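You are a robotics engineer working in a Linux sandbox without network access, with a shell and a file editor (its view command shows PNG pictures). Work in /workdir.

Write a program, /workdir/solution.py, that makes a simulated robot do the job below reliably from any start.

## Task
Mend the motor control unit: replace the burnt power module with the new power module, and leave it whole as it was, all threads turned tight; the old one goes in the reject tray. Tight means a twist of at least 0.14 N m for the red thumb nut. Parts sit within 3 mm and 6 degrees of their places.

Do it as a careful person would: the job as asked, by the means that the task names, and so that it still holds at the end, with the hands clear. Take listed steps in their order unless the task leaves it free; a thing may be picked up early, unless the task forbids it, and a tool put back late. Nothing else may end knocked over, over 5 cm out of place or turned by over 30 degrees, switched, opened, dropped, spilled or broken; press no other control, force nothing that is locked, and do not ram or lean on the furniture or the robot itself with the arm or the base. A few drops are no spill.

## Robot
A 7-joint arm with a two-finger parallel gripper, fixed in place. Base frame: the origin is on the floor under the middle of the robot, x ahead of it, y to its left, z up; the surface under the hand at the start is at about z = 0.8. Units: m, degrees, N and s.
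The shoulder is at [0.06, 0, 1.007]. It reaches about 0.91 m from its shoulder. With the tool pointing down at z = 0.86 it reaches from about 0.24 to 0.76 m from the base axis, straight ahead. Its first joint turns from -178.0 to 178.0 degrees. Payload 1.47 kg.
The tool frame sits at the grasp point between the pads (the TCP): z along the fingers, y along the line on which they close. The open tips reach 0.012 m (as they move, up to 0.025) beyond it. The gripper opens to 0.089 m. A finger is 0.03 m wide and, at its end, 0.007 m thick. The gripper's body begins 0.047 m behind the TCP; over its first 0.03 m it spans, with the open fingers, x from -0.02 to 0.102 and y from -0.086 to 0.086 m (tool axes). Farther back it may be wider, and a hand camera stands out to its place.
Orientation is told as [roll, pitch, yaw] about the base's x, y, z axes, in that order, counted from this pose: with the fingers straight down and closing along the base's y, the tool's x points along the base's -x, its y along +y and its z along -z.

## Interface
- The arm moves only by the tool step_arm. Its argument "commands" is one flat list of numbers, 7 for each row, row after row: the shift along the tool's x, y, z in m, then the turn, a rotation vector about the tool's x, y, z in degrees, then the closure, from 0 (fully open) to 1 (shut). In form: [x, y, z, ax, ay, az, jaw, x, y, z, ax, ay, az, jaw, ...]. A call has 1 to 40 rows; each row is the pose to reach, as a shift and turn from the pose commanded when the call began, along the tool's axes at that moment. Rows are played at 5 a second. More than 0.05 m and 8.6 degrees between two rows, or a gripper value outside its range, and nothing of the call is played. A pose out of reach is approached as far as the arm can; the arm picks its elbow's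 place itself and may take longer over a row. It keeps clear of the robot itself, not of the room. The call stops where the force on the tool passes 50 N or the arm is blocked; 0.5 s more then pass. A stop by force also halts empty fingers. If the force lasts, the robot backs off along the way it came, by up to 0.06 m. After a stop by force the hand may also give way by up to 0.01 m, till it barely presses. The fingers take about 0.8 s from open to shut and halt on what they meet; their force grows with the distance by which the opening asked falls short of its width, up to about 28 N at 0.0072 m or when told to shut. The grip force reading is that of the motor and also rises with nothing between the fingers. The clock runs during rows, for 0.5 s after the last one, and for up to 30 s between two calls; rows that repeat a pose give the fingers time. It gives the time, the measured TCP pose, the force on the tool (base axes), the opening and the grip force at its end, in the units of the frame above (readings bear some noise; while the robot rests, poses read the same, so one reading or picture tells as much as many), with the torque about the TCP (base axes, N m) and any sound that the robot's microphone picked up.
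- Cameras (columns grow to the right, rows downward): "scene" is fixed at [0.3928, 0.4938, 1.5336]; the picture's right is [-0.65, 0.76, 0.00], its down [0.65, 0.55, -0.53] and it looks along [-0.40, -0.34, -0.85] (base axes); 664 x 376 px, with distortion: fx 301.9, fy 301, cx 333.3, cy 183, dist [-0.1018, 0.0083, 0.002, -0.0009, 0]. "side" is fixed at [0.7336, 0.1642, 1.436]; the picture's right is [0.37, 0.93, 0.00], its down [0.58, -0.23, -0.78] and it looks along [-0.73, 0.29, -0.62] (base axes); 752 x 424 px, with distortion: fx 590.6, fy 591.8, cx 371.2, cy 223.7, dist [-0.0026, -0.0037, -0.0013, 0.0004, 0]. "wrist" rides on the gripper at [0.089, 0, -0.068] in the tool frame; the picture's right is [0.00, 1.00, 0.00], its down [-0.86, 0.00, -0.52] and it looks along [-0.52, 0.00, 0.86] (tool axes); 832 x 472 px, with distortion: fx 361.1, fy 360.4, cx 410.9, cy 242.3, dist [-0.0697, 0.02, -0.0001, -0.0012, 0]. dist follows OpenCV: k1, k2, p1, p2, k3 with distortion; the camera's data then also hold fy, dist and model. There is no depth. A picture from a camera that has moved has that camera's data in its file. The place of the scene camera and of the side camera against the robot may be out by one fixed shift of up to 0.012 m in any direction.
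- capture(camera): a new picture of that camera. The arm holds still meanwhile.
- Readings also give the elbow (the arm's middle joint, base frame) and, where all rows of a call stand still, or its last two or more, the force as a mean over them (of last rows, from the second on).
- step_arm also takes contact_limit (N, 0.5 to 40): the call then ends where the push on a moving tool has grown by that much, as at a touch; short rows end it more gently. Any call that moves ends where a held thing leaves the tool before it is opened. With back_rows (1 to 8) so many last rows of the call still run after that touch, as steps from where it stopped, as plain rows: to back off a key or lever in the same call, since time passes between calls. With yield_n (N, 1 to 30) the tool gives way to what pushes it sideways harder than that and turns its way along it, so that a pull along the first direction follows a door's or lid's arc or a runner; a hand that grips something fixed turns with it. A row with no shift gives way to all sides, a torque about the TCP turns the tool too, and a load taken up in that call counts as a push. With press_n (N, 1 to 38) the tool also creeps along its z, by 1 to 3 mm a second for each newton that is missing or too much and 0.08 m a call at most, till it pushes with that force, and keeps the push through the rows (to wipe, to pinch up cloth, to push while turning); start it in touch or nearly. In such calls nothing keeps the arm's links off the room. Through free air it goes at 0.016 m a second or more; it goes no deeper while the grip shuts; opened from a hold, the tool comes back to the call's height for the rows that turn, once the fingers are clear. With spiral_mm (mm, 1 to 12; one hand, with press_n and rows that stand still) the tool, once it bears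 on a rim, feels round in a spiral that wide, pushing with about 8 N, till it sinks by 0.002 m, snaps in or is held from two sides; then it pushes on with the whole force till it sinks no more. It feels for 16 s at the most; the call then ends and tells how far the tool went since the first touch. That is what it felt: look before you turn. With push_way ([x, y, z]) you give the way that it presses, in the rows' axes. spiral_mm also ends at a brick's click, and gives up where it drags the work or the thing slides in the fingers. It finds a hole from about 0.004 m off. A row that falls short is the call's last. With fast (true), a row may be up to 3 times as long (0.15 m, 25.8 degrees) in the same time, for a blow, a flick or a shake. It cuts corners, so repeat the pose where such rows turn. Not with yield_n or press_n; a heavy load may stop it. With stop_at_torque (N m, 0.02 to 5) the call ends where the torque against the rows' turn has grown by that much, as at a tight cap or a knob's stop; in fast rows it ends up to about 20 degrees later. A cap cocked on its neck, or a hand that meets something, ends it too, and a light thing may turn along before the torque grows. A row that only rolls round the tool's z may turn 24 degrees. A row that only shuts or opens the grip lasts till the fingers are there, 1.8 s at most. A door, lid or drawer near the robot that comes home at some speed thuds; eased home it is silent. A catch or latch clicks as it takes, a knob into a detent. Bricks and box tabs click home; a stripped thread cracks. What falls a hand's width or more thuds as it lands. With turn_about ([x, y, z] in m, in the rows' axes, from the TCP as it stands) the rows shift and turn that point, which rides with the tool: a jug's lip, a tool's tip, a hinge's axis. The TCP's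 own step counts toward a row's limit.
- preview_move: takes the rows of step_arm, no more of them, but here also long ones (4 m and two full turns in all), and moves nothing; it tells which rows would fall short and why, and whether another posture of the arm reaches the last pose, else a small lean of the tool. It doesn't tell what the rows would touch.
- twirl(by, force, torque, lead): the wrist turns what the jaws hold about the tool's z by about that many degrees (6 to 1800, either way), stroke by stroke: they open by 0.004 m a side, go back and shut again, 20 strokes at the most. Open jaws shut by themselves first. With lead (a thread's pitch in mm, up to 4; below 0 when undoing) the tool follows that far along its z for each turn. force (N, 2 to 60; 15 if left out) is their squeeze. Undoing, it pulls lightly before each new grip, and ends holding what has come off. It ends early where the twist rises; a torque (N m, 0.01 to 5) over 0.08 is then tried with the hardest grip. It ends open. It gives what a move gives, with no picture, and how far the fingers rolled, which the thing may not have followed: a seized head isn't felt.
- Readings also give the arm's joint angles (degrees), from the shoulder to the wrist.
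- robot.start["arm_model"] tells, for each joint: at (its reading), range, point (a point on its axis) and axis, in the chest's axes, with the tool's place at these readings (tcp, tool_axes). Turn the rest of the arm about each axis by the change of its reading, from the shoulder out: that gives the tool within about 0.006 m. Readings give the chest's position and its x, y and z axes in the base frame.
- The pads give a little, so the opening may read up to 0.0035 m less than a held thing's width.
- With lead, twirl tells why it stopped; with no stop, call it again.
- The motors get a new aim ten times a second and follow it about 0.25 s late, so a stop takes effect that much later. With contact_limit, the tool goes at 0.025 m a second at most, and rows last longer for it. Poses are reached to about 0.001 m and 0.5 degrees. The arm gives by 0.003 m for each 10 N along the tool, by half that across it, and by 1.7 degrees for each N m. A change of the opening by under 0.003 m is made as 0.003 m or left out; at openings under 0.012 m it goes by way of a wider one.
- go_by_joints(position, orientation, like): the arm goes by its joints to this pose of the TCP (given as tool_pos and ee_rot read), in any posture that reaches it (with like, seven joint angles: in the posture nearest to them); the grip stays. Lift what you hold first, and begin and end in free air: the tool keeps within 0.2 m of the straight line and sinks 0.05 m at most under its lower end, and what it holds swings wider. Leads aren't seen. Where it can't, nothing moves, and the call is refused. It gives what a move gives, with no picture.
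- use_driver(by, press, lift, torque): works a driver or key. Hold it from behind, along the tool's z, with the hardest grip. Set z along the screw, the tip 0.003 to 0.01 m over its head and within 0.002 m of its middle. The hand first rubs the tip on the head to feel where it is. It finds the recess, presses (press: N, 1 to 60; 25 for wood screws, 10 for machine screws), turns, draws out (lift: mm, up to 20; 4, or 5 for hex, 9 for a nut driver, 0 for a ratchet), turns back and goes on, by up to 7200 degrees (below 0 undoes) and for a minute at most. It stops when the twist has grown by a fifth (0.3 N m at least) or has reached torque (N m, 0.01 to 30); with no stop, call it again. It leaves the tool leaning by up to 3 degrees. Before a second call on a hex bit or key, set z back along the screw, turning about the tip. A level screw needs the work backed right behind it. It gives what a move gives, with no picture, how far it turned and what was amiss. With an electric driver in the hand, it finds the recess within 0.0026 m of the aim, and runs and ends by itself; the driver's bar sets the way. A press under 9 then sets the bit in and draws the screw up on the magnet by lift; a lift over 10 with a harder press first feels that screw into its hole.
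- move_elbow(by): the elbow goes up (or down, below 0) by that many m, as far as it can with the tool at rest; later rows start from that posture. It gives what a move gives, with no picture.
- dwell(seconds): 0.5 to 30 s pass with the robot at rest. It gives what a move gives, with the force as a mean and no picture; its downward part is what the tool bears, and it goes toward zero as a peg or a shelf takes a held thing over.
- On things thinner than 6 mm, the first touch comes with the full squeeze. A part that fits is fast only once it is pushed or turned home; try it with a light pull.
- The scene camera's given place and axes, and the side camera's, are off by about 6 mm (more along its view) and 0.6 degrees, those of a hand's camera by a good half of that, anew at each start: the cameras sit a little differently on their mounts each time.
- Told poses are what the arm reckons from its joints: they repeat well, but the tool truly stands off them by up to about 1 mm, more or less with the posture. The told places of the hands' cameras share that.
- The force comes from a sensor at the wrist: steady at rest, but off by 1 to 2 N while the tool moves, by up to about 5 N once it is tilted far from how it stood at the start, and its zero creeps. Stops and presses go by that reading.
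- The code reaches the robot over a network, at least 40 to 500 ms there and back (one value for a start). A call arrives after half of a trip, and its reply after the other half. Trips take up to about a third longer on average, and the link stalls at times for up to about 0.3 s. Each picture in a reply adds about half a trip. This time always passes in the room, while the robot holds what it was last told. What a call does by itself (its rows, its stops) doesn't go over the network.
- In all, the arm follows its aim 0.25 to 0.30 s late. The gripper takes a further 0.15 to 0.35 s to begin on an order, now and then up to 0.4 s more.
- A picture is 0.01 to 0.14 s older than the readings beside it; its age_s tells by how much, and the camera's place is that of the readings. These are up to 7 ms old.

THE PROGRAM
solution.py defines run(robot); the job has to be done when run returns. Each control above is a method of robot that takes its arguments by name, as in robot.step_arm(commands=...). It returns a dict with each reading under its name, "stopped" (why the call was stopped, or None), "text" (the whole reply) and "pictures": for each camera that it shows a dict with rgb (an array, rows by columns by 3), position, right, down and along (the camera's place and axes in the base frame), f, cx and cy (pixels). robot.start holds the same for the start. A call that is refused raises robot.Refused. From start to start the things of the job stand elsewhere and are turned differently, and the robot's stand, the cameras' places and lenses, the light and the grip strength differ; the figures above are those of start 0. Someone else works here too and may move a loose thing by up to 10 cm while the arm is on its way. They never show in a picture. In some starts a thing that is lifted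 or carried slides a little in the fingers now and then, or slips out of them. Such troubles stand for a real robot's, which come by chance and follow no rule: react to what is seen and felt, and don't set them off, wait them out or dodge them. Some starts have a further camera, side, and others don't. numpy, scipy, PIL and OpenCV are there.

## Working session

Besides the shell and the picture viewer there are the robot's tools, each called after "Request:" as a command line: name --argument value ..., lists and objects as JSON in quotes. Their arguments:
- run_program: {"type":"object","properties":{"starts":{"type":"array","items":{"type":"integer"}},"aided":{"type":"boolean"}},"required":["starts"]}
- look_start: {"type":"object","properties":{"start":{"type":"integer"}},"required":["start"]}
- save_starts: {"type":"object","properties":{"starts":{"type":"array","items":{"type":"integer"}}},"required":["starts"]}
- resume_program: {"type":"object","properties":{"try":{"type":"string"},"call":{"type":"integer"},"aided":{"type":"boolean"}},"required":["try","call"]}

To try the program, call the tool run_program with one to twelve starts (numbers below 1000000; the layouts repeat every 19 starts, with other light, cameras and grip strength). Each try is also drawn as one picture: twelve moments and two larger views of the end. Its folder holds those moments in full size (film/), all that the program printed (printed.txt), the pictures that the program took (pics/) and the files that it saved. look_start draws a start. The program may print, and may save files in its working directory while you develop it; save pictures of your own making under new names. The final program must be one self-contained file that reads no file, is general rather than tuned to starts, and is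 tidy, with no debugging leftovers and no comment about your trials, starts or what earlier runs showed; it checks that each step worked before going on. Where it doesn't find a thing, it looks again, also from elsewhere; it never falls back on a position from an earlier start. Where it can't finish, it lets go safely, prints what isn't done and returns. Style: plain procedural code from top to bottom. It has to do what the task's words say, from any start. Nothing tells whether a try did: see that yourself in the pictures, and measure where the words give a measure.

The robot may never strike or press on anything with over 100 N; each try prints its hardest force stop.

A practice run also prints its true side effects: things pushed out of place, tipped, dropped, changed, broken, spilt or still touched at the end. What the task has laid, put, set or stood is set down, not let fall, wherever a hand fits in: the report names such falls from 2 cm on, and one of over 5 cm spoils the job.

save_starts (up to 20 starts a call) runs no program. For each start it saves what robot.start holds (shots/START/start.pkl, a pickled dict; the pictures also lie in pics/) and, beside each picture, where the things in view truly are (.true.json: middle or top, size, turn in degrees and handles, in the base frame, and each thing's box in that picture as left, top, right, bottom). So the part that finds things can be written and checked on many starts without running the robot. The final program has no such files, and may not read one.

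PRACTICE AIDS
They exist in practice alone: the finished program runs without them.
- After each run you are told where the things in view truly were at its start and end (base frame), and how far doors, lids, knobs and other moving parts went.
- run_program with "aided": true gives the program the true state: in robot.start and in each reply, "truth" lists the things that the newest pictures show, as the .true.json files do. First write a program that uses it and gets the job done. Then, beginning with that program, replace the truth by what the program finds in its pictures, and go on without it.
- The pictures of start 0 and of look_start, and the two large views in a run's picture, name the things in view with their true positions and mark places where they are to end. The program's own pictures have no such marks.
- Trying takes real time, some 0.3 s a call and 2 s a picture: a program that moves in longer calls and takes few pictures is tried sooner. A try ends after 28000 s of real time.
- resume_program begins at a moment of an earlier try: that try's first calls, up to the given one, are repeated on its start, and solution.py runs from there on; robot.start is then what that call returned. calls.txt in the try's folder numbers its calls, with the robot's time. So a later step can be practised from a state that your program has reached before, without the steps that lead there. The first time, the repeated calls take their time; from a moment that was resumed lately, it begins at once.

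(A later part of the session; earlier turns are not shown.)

```bash
cd /workdir && cat src/1_head.py src/4_arm.py src/6_hand.py
```

```text
"""Swap the burnt power module of the motor control unit for the new one and close the unit again."""
from contextlib import suppress
from functools import reduce

import cv2
import numpy as np
from scipy.optimize import least_squares
from scipy.spatial.transform import Rotation

MM = 0.001
BENCH = 0.8                      # height of the work surface
CLEAR = BENCH + 0.079            # what is carried at this height passes over the closed unit
WIDE = 0.089                     # the jaws' full opening
MOST_LEAN = 56                   # how far the hand may lean when it is just over the bench
STROKE = 120                     # how far the last joint turns to either side
TIGHT = 0.14                     # N m
MAP_CELL = 0.004                 # the fineness of the map of the bench
SHOULDER = np.array([0.06, 0.0, 1.007])
TOOL_DOWN = np.diag([-1.0, 1.0, -1.0])
UP = np.array([0.0, 0.0, 1.0])

state = {}                       # the robot, its last reply, what it was last told, what it holds
things = {}                      # by name: each thing's part, its pose and, while it is held, its pose in the hand


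class Unfinished(Exception):
    """The job cannot go on."""


class Slipped(Exception):
    """The held thing has left the fingers."""


class Stuck(Exception):
    """The held thing does not come along."""


# ---------------------------------------------------------------- geometry
# A pose is a 4 x 4 matrix. Angles are in degrees.

def wrap(angle, period=360):
    return (angle + period / 2) % period - period / 2


def heading(yaw):
    return np.array([np.cos(np.radians(yaw)), np.sin(np.radians(yaw)), 0.0])


def turn(vector):
    return Rotation.from_rotvec(vector, degrees=True).as_matrix()


def make_pose(position, axes=np.eye(3)):
    pose = np.eye(4)
    pose[:3, :3], pose[:3, 3] = axes, position
    return pose


def upright(place, z, yaw):
    return make_pose([place[0], place[1], z], turn(yaw * UP))


def nudged(pose, change):
    """The pose shifted along and turned about its own axes."""
    return pose @ make_pose(change[:3], turn(change[3:6]))


def apply(pose, points):
    return np.asarray(points) @ pose[:3, :3].T + pose[:3, 3]


def yaw_of(pose):
    return np.degrees(np.arctan2(pose[1, 0], pose[0, 0]))


def tilt_of(pose):
    return np.degrees(np.arccos(np.clip(pose[2, 2], -1, 1)))


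def gap(points, place):
    """Level distance of a point, or of many, from a place."""
    return np.linalg.norm(np.asarray(points)[..., :2] - np.asarray(place)[:2], axis=-1)




# ---------------------------------------------------------------- the arm
# An aim is the tool's x, y, z and yaw, and its lean about the base's x and y.

def azimuth(place):
    return np.degrees(np.arctan2(place[1] - SHOULDER[1], place[0] - SHOULDER[0]))


def wrist_at(place, yaw):
    """The angle of the last joint with the tool at that place and yaw."""
    return wrap(azimuth(place) - 180 - yaw)


def yaw_at(place, wrist):
    return azimuth(place) - 180 - wrist


def in_reach(tool):
    x, y, z = apply(np.linalg.inv(tool), SHOULDER)
    return np.hypot(np.hypot(x, y) - 0.076, z + 0.247) < 0.635


def lean_at(place, z):
    """The least outward lean of the fingers with which the arm reaches the place."""
    for angle in range(45):
        lean = angle * heading(azimuth(place) - 90)[:2]
        if in_reach(tool_at([place[0], place[1], z, 0, *lean])):
            break
    return lean


def tool_at(aim):
    return make_pose(aim[:3], turn([aim[4], aim[5], 0]) @ turn(aim[3] * UP) @ TOOL_DOWN)


def aim_of(tool, wrist=0.0):
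    """The aim for a tool pose, with the last joint within half a turn of the given angle."""
    place, axis = tool[:3, 3], np.cross(tool[:3, 2], UP)
    lean = np.degrees(axis / np.sinc(np.arcsin(min(np.linalg.norm(axis), 1)) / np.pi))
    yaw = yaw_of(turn(-lean) @ tool[:3, :3] @ TOOL_DOWN)
    return np.array([*place, yaw_at(place, wrist + wrap(wrist_at(place, yaw) - wrist)), *lean[:2]])


def tool_now():
    axes = Rotation.from_euler('xyz', state['reply']['ee_rot'], degrees=True).as_matrix() @ TOOL_DOWN
    return make_pose(state['reply']['tool_pos'], axes)


def height():
    return state['reply']['tool_pos'][2]


def push():
    """How hard the tool is pushed upward; below 0 it is pulled down."""
    return state['reply']['contact_force'][2]


def reading():
    return aim_of(tool_now(), state['reply']['joint angles'][6])


def carry_height():
    thing = state['held']
    return CLEAR + (apply(thing['hold'], thing['part']['corners'])[:, 2].max() if thing else 0.026)


def play(way, **options):
    """Run rows of (aim, opening of the jaws). Tells whether the tool got to the last of them."""
    start, rows = state['aim'], []
    for aim, opening in way:
        step = np.linalg.inv(tool_at(start)) @ tool_at(aim)
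        rows += [*step[:3, 3], *Rotation.from_matrix(step[:3, :3]).as_rotvec(degrees=True), max(1 - opening / WIDE, 0)]
    reply = state['reply'] = state['robot'].step_arm(commands=[float(value) for value in rows], **options)
    state['aim'], state['opening'] = way[-1]
    arrived = not reply['stopped'] and 'out of reach' not in reply['text']
    if "on the row's line" in reply['text'] and 'press_n' not in options:
        line, done = [(aim - start) / [MM, MM, MM, 1, 1, 1] for aim in (state['aim'], reading())]
        state['aim'] = start + (state['aim'] - start) * np.clip(done @ line / (line @ line + 1e-9), -0.2, 1)
    elif not arrived or 'press_n' in options:
        state['aim'] = reading()
    if state['held'] and reply['gripper_width'] < 0.4 * state['held']['part']['width']:
        raise Slipped
    return arrived


def move(aim, opening=None, step=0.04, rest=0, **options):
    """Go straight to the aim in rows of the given length, and stay there for some more rows."""
    start, change = state['aim'], np.array(aim, float) - state['aim']
    opening = state['opening'] if opening is None else opening
    only_rolls = np.allclose([*change[[0, 1, 2, 4, 5]], *start[4:]], 0)
    count = max(1, np.ceil(np.linalg.norm(change[:3]) / step),
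                np.ceil(np.linalg.norm(change[3:]) / (23.5 if only_rolls else 7.6)))
    way = [(start + change * min(k / count, 1), opening) for k in range(1, int(count) + 1 + rest)]
    return all(play(way[k:k + 40], **options) for k in range(0, len(way), 40))


def at_height(aim, z):
    return np.r_[aim[:2], z, aim[3:]]


def move_z(z, **options):
    return move(at_height(state['aim'], z), **options)


def rise(z, **options):
    """Go up into free air, where the reading tells again what the arm was last told."""
    if z > state['aim'][2] + 0.001:
        move_z(z, **options)
    error = np.linalg.inv(tool_at(state['aim'])) @ tool_now()
    if np.linalg.norm(error[:3, 3]) > 0.002 or Rotation.from_matrix(error[:3, :3]).magnitude() > 0.02:
        state['aim'] = reading()


def travel(aim, opening=None):
    """Go up, across and down to an aim in free air."""
    level = max(aim[2], carry_height())
    for _ in range(3):
        rise(carry_height())
        if (level == aim[2] or move(at_height(aim, level), opening)) and move(aim, opening, rest=1):
            return
    raise Unfinished('the arm cannot get to %s' % np.round(aim[:3], 2))


def over(place, z, wrist=None):
    """The aim above a place, by default with the last joint as it is."""
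    if wrist is None:
        wrist = np.clip(yaw_at(state['aim'], 0) - state['aim'][3], -STROKE, STROKE)
    return np.array([place[0], place[1], z, yaw_at(place, wrist), *lean_at(place, z)])


def settle(aim):
    """Go to a nearby aim and trim away what the arm falls short of it."""
    move(aim, step=0.02, rest=1)
    for _ in range(3):
        error = aim[:2] - tool_now()[:2, 3]
        if np.hypot(*error) < 0.0007:
            break
        move(state['aim'] + [*0.8 * error, 0, 0, 0, 0], rest=1)


def set_jaws(opening):
    play([(state['aim'], opening)])


def roll_rows(wrist, opening, lead=0.0):
    """Rows that turn the last joint to an angle, following a thread of the given pitch."""
    start = state['aim']
    by = yaw_at(start, wrist) - start[3]
    count = max(1, int(np.ceil(abs(by) / 23.5)))
    return [(start + np.array([0, 0, lead * by / 360, by, 0, 0]) * k / count, opening) for k in range(1, count + 1)]


def touch_down(expected, force=2.5, below=0.008, step=0.002):
    """Lower the tool until it bears on something. Gives the height there, or None if it meets nothing."""
    if state['aim'][2] > expected + 0.016:
        move_z(expected + 0.012, step=0.01, contact_limit=force + 2)
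    last = np.inf
    for _ in range(6):
        if move_z(expected - below, step=step, contact_limit=force):
            return None
        if abs(height() - expected) < 0.002 or last - height() < 0.0007:
            break
        last = height()
    return height()


def press(force, rows=12, **options):
    """Push down where the tool stands. Tells whether something snapped home."""
    play([(state['aim'], state['opening'])] * rows, press_n=force, **options)
    return 'snap' in state['reply']['text'].partition('heard')[2]


def ease_off():
    """Take back what is left of a push, and give way to what is left of it sideways."""
    if np.linalg.norm(state['reply']['contact_force']) > 3:
        press(1, 10, yield_n=1)


def comes_free():
    """Try the held thing with a light pull; if it holds fast, go back."""
    aim, z, before = state['aim'], height(), push()
    if move_z(aim[2] + 0.004, step=0.001, rest=2, contact_limit=3 + max(before, 0)):
        if height() > z + 0.002 and push() > min(before, 0) - 2.5:
            return True
    move(aim)
    return False


# ---------------------------------------------------------------- taking and putting

def grip_pose(part, angle):
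    """The tool in the part's frame, turned by the angle against it."""
    return make_pose(part['point'], turn(angle * UP) @ TOOL_DOWN)


def grasp_aim(thing, angle):
    aim = aim_of(thing['pose'] @ grip_pose(thing['part'], angle))
    lean = lean_at(aim, aim[2] + 0.04)
    if lean.any():
        aim[4:] = lean
        aim[2] += 0.02 * np.radians(np.linalg.norm(lean))
    return aim


def hand_points(opening):
    """Points on the fingers, also as they close by 0.006 m, and on the underside of the camera, in the tool's frame."""
    profile = [(out, 25) for out in range(-6, 10, 3)] + [(0, 12), (12, 17), (16, 8), (23, -4), (30, -17), (50, -17)]
    fingers = [[x, side * (opening / MM / 2 + out), z]
               for x in np.linspace(-15, 15, 9) for side in (-1, 1) for out, z in profile]
    return np.array(fingers + [[x, y, -47] for x in range(20, 101, 10) for y in range(-30, 31, 10)]) * MM


def clearance(tool, opening, obstacles):
    """How far the hand stays from the obstacles, up to 0.01 m."""
    room = [0.01]
    for other in obstacles:
        points = apply(np.linalg.inv(other['pose']) @ tool, hand_points(opening)) / MM
        for outline, _, top, *_ in other['part']['solids']:
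            beyond = np.c_[outline.min(axis=0) - points[:, :2], points - [*outline.max(axis=0), top]]
            room.append(beyond.max(axis=1).min() * MM)
    return min(room)


def best_turns(thing, goal, wrist):
    """The turns of the hand, first those that keep the fingers clear and suit the last joint here and at the goal."""
    beside = [other for other in others(thing) if distance_to(other, thing['pose'][:3, 3]) > 0]

    def cost(angle):
        aim = grasp_aim(thing, angle)
        room = clearance(tool_at(aim), thing['part']['opening'], beside)
        here = wrist_at(aim, aim[3])
        there = 0 if goal is None else wrist_at(goal[:3, 3], yaw_of(goal) + angle)
        return max(abs(here - wrist), abs(there)) + 1000 * (abs(here) > 145) - 15000 * room

    return sorted(thing['part']['turns'], key=cost)


def hole(side):
    """Where a stud comes through the cover."""
    return apply(things['cover']['pose'], [side * STUD_X, 0, 0.026])


def note_stud(nut):
    """A nut that is seen at a stud may be caught on its thread."""
    for side in (-1, 1):
        if things['cover']['on_unit'] and gap(nut['pose'][:3, 3], hole(side)) < 0.008:
            nut.update(on_unit=True, side=side)


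def take_hold(thing, goal=None, wrist=0):
    """Close the fingers on a thing, wherever it now stands, and note how it sits in them."""
    part, hindered = thing['part'], 0
    for _ in range(14):
        locate(thing)
        thing['fallen'] |= len(thing['failed']) > 1
        if thing['fallen']:
            stand_up(thing)
            continue
        if part is NUT and not thing['on_unit']:
            note_stud(thing)
        turns = best_turns(thing, goal, wrist)
        angle = turns[3 * (hindered // 2) % len(turns)]
        before = grasp_aim(thing, angle)
        travel(at_height(before, before[2] + 0.035), part['opening'])
        view = look()
        if not still_there(view, thing):
            continue
        if part is NUT and thing['on_unit']:
            pose = recognise(view, thing, thing['pose'])
            if pose is None:
                thing['on_unit'] = False
                continue
            thing['pose'] = pose
        aim = grasp_aim(thing, angle)
        if gap(aim, before) > 0.006:
            continue
        settle(at_height(aim, aim[2] + 0.02))
        move_z(aim[2], step=0.005, contact_limit=4)
        if height() < aim[2] + 0.003 or move_z(aim[2], step=0.003, contact_limit=4):
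            set_jaws(0)
            if abs(state['reply']['gripper_width'] - part['width']) < 0.003:
                thing['failed'].clear()
                return note_hold(thing, angle)
            set_jaws(max(part['opening'], state['reply']['gripper_width'] + 0.008))
        hindered += 1
        if not thing['on_unit']:
            thing['fallen'] = True
            thing['failed'].append((tool_at(aim), part['width']))
    raise Unfinished('the %s cannot be gripped' % part['name'])


def note_hold(thing, angle):
    """The fingers centre and square the part; the rest comes from the picture, while its height is still known."""
    part, grip, view = thing['part'], grip_pose(thing['part'], angle), look()
    x, _, z = apply(np.linalg.inv(view['tool']) @ thing['pose'], grip[:3, 3])
    pose = view['tool'] @ make_pose([x, 0, z]) @ np.linalg.inv(grip)
    fitted, share = fit([view], part, pose, [MM, MM, 0, 0, 0, 0.3 * bool(part['period'])], (5, 3, 2))
    thing['hold'] = thing['first_hold'] = np.linalg.inv(view['tool']) @ (fitted if share > 0.5 else pose)
    state['held'] = thing


def slide(view):
    """Measure the held thing anew. Gives how far it has slid in the fingers since it was gripped."""
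    thing = state['held']
    start = view['tool'] @ thing['first_hold']
    pose, share = max((fit([dict(view, load=[])], thing['part'], nudged(start, [0, 0, -drop, 0, 0, 0]),
                           thing['part']['play'], (6, 3, 2)) for drop in (0, 0.003, 0.007)),
                      key=lambda result: result[1])
    if share < 0.45:
        return np.inf
    thing['hold'] = np.linalg.inv(view['tool']) @ pose
    return np.linalg.norm(pose[:3, 3] - start[:3, 3])


def lift():
    """Raise the held thing straight up, gently at first."""
    aim = state['aim']
    if not move_z(aim[2] + 0.012, step=0.003, contact_limit=5):
        move(aim, step=0.003)
        raise Stuck
    state['held']['on_unit'], aim = False, state['aim']
    lean = lean_at(aim, carry_height())
    move(np.r_[aim[:2], max(carry_height(), aim[2]), aim[3], lean if lean.any() else aim[4:]], step=0.012)


def aim_for(goal):
    """The aim that brings the held thing to a pose, as level as the arm's reach allows."""
    thing = state['held']
    aim = aim_of(goal @ np.linalg.inv(thing['hold']))
    lean = lean_at(aim, carry_height())
    if lean.any():
        aim[4:] = lean
        aim[:3] += goal[:3, 3] - (tool_at(aim) @ thing['hold'])[:3, 3]
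        aim[2] += 0.7 * thing['part']['radius'] * np.radians(np.linalg.norm(lean))
    return aim


def carry_over(place, yaw=None):
    """Carry the held thing over a place, by default not turning the last joint. Gives the aim to put it there."""
    if yaw is None:
        yaw = yaw_of(tool_at(over(place, CLEAR)) @ state['held']['hold'])
    aim = aim_for(upright(place, place[2], yaw))
    travel(at_height(aim, carry_height()))
    return aim


def let_go(thing):
    state['held'] = None
    set_jaws(state['reply']['gripper_width'] + 0.012 if thing['fallen'] else thing['part']['opening'])
    move_z(state['aim'][2] + 0.02, step=0.007)


def release(z):
    """Let go of the held thing, which now stands at height z."""
    thing = state['held']
    pose = tool_now() @ thing['hold']
    thing['pose'] = upright(pose[:3, 3], z, yaw_of(pose))
    let_go(thing)


def put_aside(yaw=None):
    """Set the held thing down on a bare place close by."""
    thing = state['held']
    for _ in range(4):
        spot = free_spot(thing)
        aim = carry_over(spot, yaw)
        z = touch_down(aim[2])
        if z is not None and z < aim[2] + 0.011:
            return release(BENCH)
        forget_spot(spot, thing['part']['radius'])
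    raise Unfinished('the %s cannot be set down' % thing['part']['name'])


# ---------------------------------------------------------------- standing up what has fallen
# The hand takes the thing from above, carries it to a bare place and leans back to set it down nearer to upright.

def best_lean(hold):
    """The lean of the hand that brings a thing so held nearest to upright, and the tilt that is then left."""
    tilt, lean = min((tilt_of(turn([0, lean - 180, 0]) @ hold[:3, :3]), lean) for lean in range(-10, MOST_LEAN + 1))
    return lean, tilt


def way_in(tool):
    """The aims from which the hand comes to a grip: one high above, and one just behind it."""
    behind = aim_of(tool @ make_pose([0, 0, -0.04]))
    return at_height(behind, max(behind[2], CLEAR + 0.04)), behind


def within_reach(tool, opening):
    """The grip, leaned outward about its pads as far as the arm needs, and raised clear of the bench."""
    pads = apply(tool, [0, 0, 0.019])
    for angle in range(0, 60, 2):
        leaned = make_pose(pads, turn(angle * heading(azimuth(pads) - 90)) @ tool[:3, :3]) @ make_pose([0, 0, -0.019])
        if in_reach(tool_at(way_in(leaned)[0])):
            break
    leaned[2, 3] += max(BENCH + 0.0015 - apply(leaned, hand_points(opening))[:, 2].min(), 0)
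    return leaned


def fallen_grips(thing):
    """Tool poses, each with the width that it grips: as usual or by a module's plug if on top, and across the rim."""
    part, pose = thing['part'], thing['pose']
    grips = [(pose @ grip_pose(part, angle), part['width']) for angle in part['turns'] if tilt_of(pose) < 40]
    if part['period'] == 360 and tilt_of(pose) > 135:
        grips += [(pose @ upright((0, 0), -0.019, angle), 0.026 if angle % 180 else 0.017)
                  for angle in range(0, 360, 90)]
    centre = apply(pose, np.mean(part['prisms'][0][1:3]) * MM * UP)
    for angle in range(0, 360, 90 if part['period'] else 15):
        across = pose[:3, :3] @ heading(angle)
        if part is not COVER and abs(across[2]) < 0.65:
            front = np.cross(UP, across) / np.linalg.norm(across[:2])
            tool = make_pose(centre, np.c_[front, across, np.cross(front, across)])
            width = 2 * np.max(part['outline'] @ heading(angle)[:2])
            slope = np.hypot(*pose[:2, 2]) * (1 - abs(across[2]))
            shifts = [(0, 0), (-0.01, 0), (0.016, 0), (0, 0.016 * slope)] if part['period'] else [(0, 0)]
            grips += [(nudged(tool, [0, 0, -up, 0, lean, 0]) @ make_pose([along - 0.003, 0, -0.019]), width)
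                      for lean in (-18, -6, 6) for along, up in shifts]
    return [(within_reach(tool, width + 0.012), width) for tool, width in grips]


def stand_up(thing):
    """Turn a fallen thing toward upright, by a grip that has room and is unlike those that have failed."""
    def cost(grip):
        tool, width = grip
        hold, aim = np.linalg.inv(tool) @ thing['pose'], aim_of(tool)
        wrist, room = abs(wrist_at(aim, aim[3])), clearance(tool, width + 0.012, others(thing))
        failures = sum(1 + (np.linalg.norm(tool[:3, 3] - old[:3, 3]) < 0.005) for old, size in thing['failed']
                       if abs(tool[:3, 1] @ old[:3, 1]) > 0.9 and abs(width - size) < 0.002)
        return (best_lean(hold)[1] + 30 * abs(tool[2, 1]) + 100 * abs(hold[1, 2])
                + 1000 * np.linalg.norm(middle_of(thing['part'], hold) - 0.019 * UP)
                + 15000 * max(0.004 - room, 0) + 20 * (width < 0.04) + 40 * failures
                + 0.03 * wrist + 1000 * (wrist > 165))

    tool, width = min(fallen_grips(thing), key=cost, default=(None, 0))
    if tool is None:
        raise Unfinished('the %s lies so that it cannot be gripped' % thing['part']['name'])
    thing['failed'].append((tool, width))
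    aim, (above, behind) = aim_of(tool), way_in(tool)
    askew = 0.02 * abs(tool[:3, 1] @ thing['pose'][:3, 2])
    travel(above, width + askew + 0.012)
    if move(behind, step=0.01, contact_limit=4):
        move(aim, step=0.005, contact_limit=4)
    if np.linalg.norm(tool_now()[:3, 3] - aim[:3]) < 0.006 + askew:
        set_jaws(0)
        if abs(state['reply']['gripper_width'] - width) < 0.004 + askew:
            thing['hold'] = np.linalg.inv(tool_now()) @ thing['pose']
            state['held'] = thing
            lift()
            thing['failed'].clear()
            return lay_down()
        set_jaws(max(width, state['reply']['gripper_width']) + 0.012)
    move(behind, step=0.01, contact_limit=4)


def lay_down():
    """Set the held thing down on a bare place, as near to upright as the hand can lean."""
    def room_behind(angle):
        behind = spot + 0.1 * heading(yaw_at(spot, angle))
        return min(distance_to(things[name], behind) for name in ('unit', 'cover'))

    thing = state['held']
    lean, _ = best_lean(thing['hold'])
    points = np.vstack([apply(thing['hold'], thing['part']['corners']), hand_points(state['reply']['gripper_width'])])
    doubt = 0.011 + thing['part']['radius'] * abs(thing['hold'][1, 2])
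    move(over(state['aim'], state['aim'][2]))
    for _ in range(4):
        spot = free_spot(thing)
        aim = over(spot, carry_height(), max((-90, 90, -60, 60), key=room_behind))
        travel(aim)
        aim[4:] = lean * heading(aim[3] + 90)[:2]
        if move(aim, rest=1):
            expected = BENCH + aim[2] - apply(tool_at(aim), points)[:, 2].min()
            z = touch_down(expected, below=doubt)
            if z is not None and z < expected + doubt:
                return release(BENCH)
        forget_spot(spot, thing['part']['radius'])
    raise Unfinished('the %s cannot be set down' % thing['part']['name'])
```

```bash
cd /workdir && cat src/5_find.py src/2_shapes.py
```

```text
# ---------------------------------------------------------------- finding things

def look():
    """A view from the hand camera; what the hand holds counts as being in the way."""
    view = make_view(state['robot'].capture(camera='wrist')['pictures']['wrist'], state['reply']['gripper_width'])
    if state['held']:
        part, hold = state['held']['part'], state['held']['hold']
        corners = apply(hold, [[x, y, z] for x, y in part['outline'] for z in (-0.002, part['plane'])])
        view['load'] = [np.c_[corners.min(axis=0) - 0.001, corners.max(axis=0) + 0.001]]
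    return view


def survey(azimuths):
    """Views from high up, with the hand leaning so that its camera looks straight down."""
    views = []
    for angle in azimuths:
        place = SHOULDER + 0.49 * heading(angle)
        with suppress(Unfinished):
            travel([*place[:2], BENCH + 0.33, yaw_at(place, 0), *31 * heading(angle - 90)[:2]], WIDE)
            views.append(look())
    return views


def distance_to(thing, points):
    """Level distance from the box around a thing, 0 inside it."""
    local = (np.asarray(points)[..., :2] - thing['pose'][:2, 3]) @ thing['pose'][:2, :2]
    return np.linalg.norm(np.maximum(np.abs(local) - thing['part']['outline'].max(axis=0), 0), axis=-1)


def others(thing):
    return [other for other in things.values()
            if other is not thing and other is not state['held'] and other['pose'] is not None]


def floors(thing, place=None):
    """The heights at which the thing can stand, at one place or anywhere."""
    found = [BENCH]
    for other in others(thing):
        rest = RESTS.get((thing['part']['name'], other['part']['name']))
        if rest and (place is None or distance_to(other, place) == 0):
            found.append(other['pose'][2, 3] + rest)
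    return sorted(set(np.round(found, 4)))


def patches(view, part, z):
    """The middles of the patches that have about the colour and size of the part."""
    camera, cell = view['camera'], 0.002
    grid = level_grid(camera[:3, 3] + camera[:3, 2] * (z - camera[2, 3]) / camera[2, 2], z + part['plane'], 320, cell)
    colours, seen = from_above(view, grid)
    mask = cv2.morphologyEx(cv2.inRange(colours, *part['tint']) * seen, cv2.MORPH_CLOSE, np.ones((7, 7)))
    _, _, stats, middles = cv2.connectedComponentsWithStats(mask)
    sizes = stats[1:, cv2.CC_STAT_AREA] * cell ** 2 / cv2.contourArea(part['outline'].astype(np.float32))
    return [np.r_[grid[0, 0, :2] + cell * middle, z] for middle, size in zip(middles[1:], sizes) if 0.1 < size < 2.5]


def refine(views, part, pose, spread=None):
    """Fit a rough pose. The cover's slots look alike, so its fit also starts one slot to either side."""
    shifts = (0, -0.007, 0.007) if part is COVER else (0,)
    spread = standing(part) if spread is None else spread
    return max((fit(views, part, nudged(pose, [x, 0, 0, 0, 0, 0]), spread, (7, 4, 2)) for x in shifts),
               key=lambda result: result[1])


def guesses(views, thing, heights=None):
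    """Rough poses of what looks like the thing anywhere in the views, the likeliest first."""
    part, found = thing['part'], []
    twins = [other for other in others(thing) if other['part'] is part]
    for view in views:
        for z in heights or floors(thing):
            for place in patches(view, part, z):
                if 0.2 < gap(place, SHOULDER) < 0.86 and (heights or z == floors(thing, place)[-1]):
                    score, pose = match(view, part, place, z, 0.4 * part['radius'] + 0.006)
                    if score > 0.45 and all(gap(pose[:3, 3], twin['pose'][:3, 3]) > 0.015 for twin in twins):
                        found.append((score, pose))
    poses = []
    for _, pose in sorted(found, key=lambda guess: -guess[0]):
        if all(gap(pose[:3, 3], better[:3, 3]) > 0.03 for better in poses):
            poses.append(pose)
    return poses


def recognise(view, thing, pose):
    """The thing's measured pose if the view shows it close to the given one, else None."""
    part = thing['part']
    score, rough = match(view, part, pose[:3, 3], pose[2, 3], 0.014)
    if part['radius'] > 0.05:
        found, share = refine([view], part, pose)
        if share > 0.75:
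            return found
    found, share = refine([view], part, rough)
    return found if score > 0.5 and share > 0.4 and score + share > 1.2 else None


def view_from_above(part, pose):
    travel(over(pose[:3, 3], max(pose[2, 3] + part['plane'] + part['radius'], carry_height())), WIDE)
    return look()


def landmark(thing):
    """What shows best where the thing is."""
    if not thing['on_unit']:
        return thing
    return things['cover'] if things['cover']['on_unit'] else things['unit']


def still_there(view, thing, slack=0.0):
    """Whether the view shows the thing about where it was. Shifts beyond the slack are noted."""
    mark = landmark(thing)
    pose = recognise(view, mark, mark['pose'])
    if pose is not None and gap(pose[:3, 3], mark['pose'][:3, 3]) >= slack:
        place_thing(mark, pose)
    return pose is not None


def find_standing(thing):
    """Measure an upright thing from above. If it is not where it was, look round, then survey the bench."""
    last = thing['pose']
    for attempt in range(5):
        if attempt == 0:
            candidates = [last]
        elif attempt < 3:
            travel(over(last[:3, 3], BENCH + 0.22, 100 * (attempt - 1)), WIDE)
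            candidates = [pose for pose in guesses([look()], thing) if gap(pose[:3, 3], last[:3, 3]) < 0.2]
        else:
            candidates = guesses(survey(azimuth(last[:3, 3]) + np.array([-30, 0, 30]) * (attempt - 2)), thing)
        for pose in candidates[:3]:
            pose = recognise(view_from_above(thing['part'], pose), thing, pose)
            if pose is not None:
                place_thing(thing, pose)
                return True
    return False


def views_round(place, z):
    """Views of a place from three sides."""
    views = []
    for wrist in np.copysign(110, state['reply']['joint angles'][6]) * np.array([1, 0, -1]):
        travel(over(place, z, wrist), WIDE)
        views.append(look())
    return views


def examine(part, place):
    """Likeness and pose of the part lying any way up at a place. The cover has edges enough to be measured."""
    views = views_round(place, BENCH + 0.13)
    score, pose = match_any_way(views, part, place)
    if part is COVER:
        measured, share = refine(views, part, pose, [0.004, 0.004, 0.005, 3, 3, 2])
        return (share, measured) if share > 0.7 else (min(score, 0.55), pose)
    return score, pose


def best_places(thing, places, scores, count):
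    """The best of the places that are within reach, apart from each other and not taken by another small thing."""
    places = np.reshape(places, (-1, 3))
    scores = np.where((gap(places, SHOULDER) > 0.22) & (gap(places, SHOULDER) < 0.8), scores, -np.inf)
    for other in others(thing):
        if max(other['part']['radius'], thing['part']['radius']) < 0.05:
            scores[gap(places, other['pose'][:3, 3]) < other['part']['outline'].max() + 0.009] = -np.inf
    found = []
    while len(found) < count and np.isfinite(scores).any():
        found.append((scores.max(), places[scores.argmax()]))
        scores[gap(places, found[-1][1]) < 0.03] = -np.inf
    return found


def hiding_places(thing):
    """Where a fallen thing may lie: where it was last, round about there, and at any patch of its colour."""
    part, last = thing['part'], thing['pose'][:3, 3].copy()
    yield best_places(thing, last + (part['plane'] + 0.006) * UP, 0, 1)
    views, found = views_round(last, BENCH + 0.2), []
    unit = things['unit']['pose'][:3, 3] + 0.045 * things['cover']['on_unit'] * UP
    for middle, reach, count in ((at_height(last, BENCH), 0.17, 4), (unit, 0.06, 3),
                                 (things['tray']['pose'][:3, 3], 0.045, 1)):
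        if gap(middle, last) < 0.2:
            places, likeness = matcher(views, part, middle + (part['plane'] + 0.018) * UP, reach, 0.024, 9)
            found += best_places(thing, places, reduce(np.maximum, map(likeness, attitudes(part, 30))), count)
    yield best_places(thing, [place for _, place in found], [score for score, _ in found], 7)
    views = survey(azimuth(last) + np.array([-35, 0, 35]))
    places = np.reshape([place for view in views for place in patches(view, part, BENCH)], (-1, 3))
    yield best_places(thing, places + part['plane'] * UP, -gap(places, last), 6)


def find_fallen(thing):
    """Find a thing that may lie any way up. It counts as fallen until it is seen to stand upright."""
    part, best, pose = thing['part'], 0.0, None
    for places, enough in zip(hiding_places(thing), (0.57, 0.56, 0.53)):
        for _, place in places:
            if best < 0.6:
                best, pose = max((best, pose), examine(part, place), key=lambda result: result[0])
        if best > enough:
            break
    else:
        return False
    thing['fallen'] = True
    place_thing(thing, pose)
    if tilt_of(pose) < 12:
        z = min(floors(thing, pose[:3, 3]), key=lambda floor: abs(floor - pose[2, 3]))
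        pose = upright(middle_of(part, pose), z if pose[2, 3] < z + 0.003 else pose[2, 3], yaw_of(pose))
        pose = recognise(view_from_above(part, pose), thing, pose)
        if pose is not None:
            thing['fallen'] = False
            place_thing(thing, pose)
    return True


def locate(thing):
    """Find a thing, or the unit that it is part of, wherever it now is."""
    thing = landmark(thing)
    if 'point' not in thing['part'] or thing['on_unit']:
        found = find_standing(thing)
    else:
        found = not thing['fallen'] and find_standing(thing) or find_fallen(thing)
    if not found:
        raise Unfinished('the %s is not to be seen' % thing['part']['name'])


def place_thing(thing, pose):
    """Note a thing's pose, the same way round as before if its ends look alike. What is fixed to it has gone along."""
    last = thing['pose']
    ends_alike = thing['part']['period'] == 180 or thing['part'] is BURNT and not thing['fallen']
    if ends_alike and abs(wrap(yaw_of(pose) - yaw_of(last))) > 90:
        pose = nudged(pose, [0, 0, 0, 0, 0, 180])
    group = [thing]
    if thing['on_unit']:
        group = [other for other in things.values() if other['on_unit']]
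    for member in group:
        member['pose'] = pose @ np.linalg.inv(last) @ member['pose']


def map_bench(views, middle):
    """Note how much bare wood there is around each place of the bench."""
    grid = level_grid(middle, BENCH, 130, MAP_CELL)
    room = np.zeros(grid.shape[:2])
    for view in views:
        colours, seen = from_above(view, grid)
        wooden = seen & (cv2.inRange(colours, *WOODEN) > 0)
        if wooden.sum() > 500:
            wood = np.median(colours[wooden], axis=0)
            bare = wooden & (np.abs(colours - wood) < [0.17, 0.22, 0.8]).all(axis=2)
            bare = np.pad(cv2.medianBlur(bare.astype(np.uint8), 3)[1:-1, 1:-1], 1)
            room = np.maximum(room, cv2.distanceTransform(bare, cv2.DIST_L2, 5) * MAP_CELL)
    state['bench'] = grid, room


def free_spot(thing):
    """A bare place close by and off the bench's edge, with room for the thing and for the fingers."""
    grid, room = state['bench']
    radius = thing['part']['radius']
    top = cv2.fillConvexPoly(np.zeros(room.shape, np.uint8), cv2.convexHull(cv2.findNonZero(np.uint8(room > 0.025))), 1)
    inland = cv2.distanceTransform(top, cv2.DIST_L2, 5) * MAP_CELL
    for other in others(thing):
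        tall = other['part']['top'] > 0.03 and thing['part'] is not COVER
        room = np.minimum(room, distance_to(other, grid) - 0.02 * tall)
        if 'spot' in other:
            room = np.minimum(room, gap(grid, other['spot']) - other['part']['radius'] - 0.02)
    cost = gap(grid, thing.get('spot', state['aim'])) + 3 * np.maximum(0.09 - inland, 0)
    cost += 15 * np.maximum(radius + (0.045 if thing['fallen'] else 0.035) - room, 0)
    cost[(gap(grid, SHOULDER) < 0.28) | (gap(grid, SHOULDER) > 0.62) | (room < 0.85 * radius + 0.005)] = np.inf
    if np.isinf(cost.min()):
        raise Unfinished('there is no room for the %s' % thing['part']['name'])
    return grid[np.unravel_index(cost.argmin(), cost.shape)]


def forget_spot(spot, radius):
    """The bench is not as bare there as it looked."""
    grid, room = state['bench']
    room[gap(grid, spot) < radius + 0.03] = 0
# ---------------------------------------------------------------- the parts
# Colours are (log red/green, log green/blue, log brightness), which hardly change with the light.
# A shape is a stack of coloured prisms, to find a part, and a set of edges, to measure it.
# Sizes are given in mm, from the middle of the part's underside.

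WEIGHTS = np.float32([1.0, 0.7, 0.25])
RED, DARK_RED, TEAL, DARK_TEAL = (1.1, 0.08, 4.6), (1.3, 0.15, 3.9), (-0.5, -0.07, 4.8), (-0.5, 0.0, 4.0)
GREEN, BLUE, BROWN = (-0.6, 0.3, 4.4), (-0.4, -0.7, 4.4), (0.15, 0.2, 4.2)
GREY, DARK_GREY, BLACK, BRASS = (0.0, 0.0, 5.1), (0.05, 0.05, 4.5), (0.0, 0.0, 3.5), (0.15, 0.6, 5.1)
ODD = (0.8, -0.8, 5.0)
REDDER, GREENER, DARKER, AS_SEEN = (1.0, 0, 0), (-1.0, 0, 0), (0, 0, -0.7), (0, 0, 0)
REDDISH, TEALISH = ((0.6, -0.4, 0), (3, 0.45, 9)), ((-2, -0.3, 0), (-0.12, 0.15, 9))
GREENISH, DARKISH = ((-2, 0.08, 0), (-0.12, 1.5, 9)), ((-0.3, -0.3, 0), (0.55, 0.6, 4.3))
WOODEN = ((0.08, 0.14, 3.5), (0.55, 0.7, 9))


def box(x0, x1, y0, y1):
    return np.array([[x0, y0], [x1, y0], [x1, y1], [x0, y1]], float)


def disc(x, y, radius, corners=32):
    angles = np.arange(corners) * 2 * np.pi / corners
    return np.c_[x + radius * np.cos(angles), y + radius * np.sin(angles)]


def edges(outline, z, contrast, facing=0, margin=0.0, spacing=2.0):
    """Rows of point, direction, facing and the colour contrast of inside over outside.

    With facing 1 a point counts only where the wall on it faces the camera, with -1 only where it doesn't.
    """
    rows = []
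    for a, b in zip(outline, np.roll(outline, -1, axis=0)):
        length = np.linalg.norm(b - a)
        way = (b - a) / length
        count = max(1, round((length - 2 * margin) / spacing))
        for k in range(count):
            point = a + way * (length / 2 + (k - (count - 1) / 2) * spacing)
            rows.append([*point * MM, z * MM, *way, 0, facing * way[1], -facing * way[0], 0, *contrast])
    return np.array(rows)


def walls(outline, top):
    """The four walls of an open box, each as two opposite corners, its bottom and its top."""
    return [(np.array([a, b - 4 * np.sign(b)]), 0, top) for a, b in zip(outline, np.roll(outline, -1, axis=0))]


def shape(name, prisms, rims, plane, period, tint=None, blockers=(), solids=None, **more):
    """plane is the height of the face that shows most, period the turn after which the part looks the same."""
    outline = prisms[0][0] * MM
    corners = np.array([[x, y, z] for prism in prisms for x, y in prism[0] for z in prism[1:3]]) * MM
    return dict(name=name, prisms=prisms, edges=np.vstack(rims), plane=plane * MM, period=period, tint=tint,
                outline=outline, corners=corners, radius=gap(outline, (0, 0)).max(), top=corners[:, 2].max(),
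                blockers=[np.array(b).reshape(3, 2) * MM for b in blockers], solids=solids or prisms, **more)


def grasp(point, turns, width, opening, play):
    """Where the TCP goes, the turns of the hand that suit, the jaws' widths, and how the part can slide in them."""
    return dict(point=np.array(point) * MM, turns=turns, width=width * MM, opening=opening * MM,
                play=np.array(play) * [MM, MM, MM, 1, 1, 1])


def module_shape(name, board, sink, cap_side, cap_tops, contrast, tint):
    plate = box(-19, 19, -21, 21)
    prisms = [(plate, 7.4, 9, board, board), (box(-13, 13, -7.5, 7.5), 0, 7.4, BLACK, BLACK)]
    prisms += [(disc(x, -15.5, 3.15), 9, 17.5, top, cap_side) for x, top in zip((-11, 0, 11), cap_tops)]
    prisms += [(box(-11.25, 11.25, -9, 15), 9, 24.5, sink, sink)]
    return shape(name, prisms, [edges(plate, 9, contrast, margin=2, spacing=1.5)], 9, 360, tint,
                 [(-12.5, 12.5, -10, 16, 9.5, 25), (-15, 15, -19.5, -11.5, 9.5, 18.5)],
                 **grasp((0, 5.5, 36.5), (90, -90), 22, 36, (0.3, 0, 3, 0, 0, 0.3)))


CASE = box(-70, 70, -48, 48)
SLOTS = [box(x - 1.2, x + 1.2, y - 8.75, y + 8.75) for x in range(-35, 36, 7) for y in (-30, 30)]
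COVER = shape('cover',
              [(CASE, 0, 26, TEAL, DARK_TEAL)] + [(slot, 26, 26, BLACK, BLACK) for slot in SLOTS]
              + [(box(-24, 24, -6, 6), 26, 42, BLACK, BLACK)],
              [edges(slot, 26, DARKER, margin=1, spacing=5) for slot in SLOTS]
              + [edges(CASE, 26, GREENER, -1, margin=8, spacing=4)], 26, 180, TEALISH,
              [(-25, 25, -7, 7, 27, 43)], **grasp((0, 0, 51.5), (0, 180), 12.8, 30, (2, 1, 3, 1.5, 1.5, 1.5)))
FITTINGS = ([(box(-56, -36, 23, 38), 26.1, 26.1, BLUE, BLUE)]
            + [(disc(36, y, 6), 26.1, 32, GREY, BLACK) for y in (-30, 30)]
            + [(disc(x, 0, 3), 26.2, 59, GREY, GREY) for x in (-55, 55)])
UNIT = shape('unit', [(CASE, 0, 26, GREY, DARK_GREY), (box(-66, 66, -44, 44), 26, 26, GREEN, GREEN)] + FITTINGS,
             [edges(CASE, 26, (0, -1.2, 0.4), margin=6, spacing=3),
              edges(box(-65.8, 65.8, -43.8, 43.8), 26, DARKER, margin=3, spacing=3)], 26, 360, GREENISH,
             solids=walls(CASE, 26) + [(CASE, 0, 14), (box(-22, 6, -8, 8), 14, 22)] + FITTINGS)
MODULE = module_shape('new module', GREEN, GREY, BLUE, [GREY] * 3, GREENER, GREENISH)
BURNT = module_shape('burnt module', BROWN, BLACK, BLACK, [BROWN, BROWN, GREY], AS_SEEN, DARKISH)
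NUT = shape('nut',
            [(disc(0, 0, 11), 3, 12, RED, DARK_RED), (disc(0, 0, 7), 0.1, 3, BRASS, BRASS)]
            + [(disc(0, 0, 3), z, z, BROWN, BROWN) for z in (0, 12)],
            [edges(disc(0, 0, 10.8, 48), 3, REDDER, 1), edges(disc(0, 0, 10.8, 48), 12, REDDER, -1),
             edges(disc(0, 0, 3.1, 24), 12, (-0.6, 0, -0.4))], 12, 0, REDDISH,
            **grasp((0, 0, 28), range(0, 360, 15), 21.7, 28.5, (0.5, 0.5, 3, 0, 0, 0)))
STUD = shape('stud', [(disc(0, 0, 3), 0, 7, GREY, GREY)],
             [edges(disc(0, 0, 2.9, 24), 6.3, (1.0, 0, 0.2), -1)], 7, 0)
TRAY = shape('reject tray', [(box(-55, 55, -38, 38), 0, 16, RED, RED)],
             [edges(box(-55, 55, -38, 38), z, REDDER, side, margin=5, spacing=4) for z, side in ((0, 1), (16, -1))],
             8, 180, REDDISH, solids=walls(box(-55, 55, -38, 38), 16))

STUD_X, STUD_TOP = 0.055, 0.059  # on the unit
SOCKET = np.array([-0.008, 0, 0.0155])
PITCH = 0.001
RESTS = {('cover', 'unit'): 0.026, ('nut', 'cover'): 0.026, ('nut', 'reject tray'): 0.002}
for kind in ('new module', 'burnt module'):
    RESTS.update({(kind, 'unit'): SOCKET[2], (kind, 'cover'): 0.026, (kind, 'reject tray'): 0.002})
```

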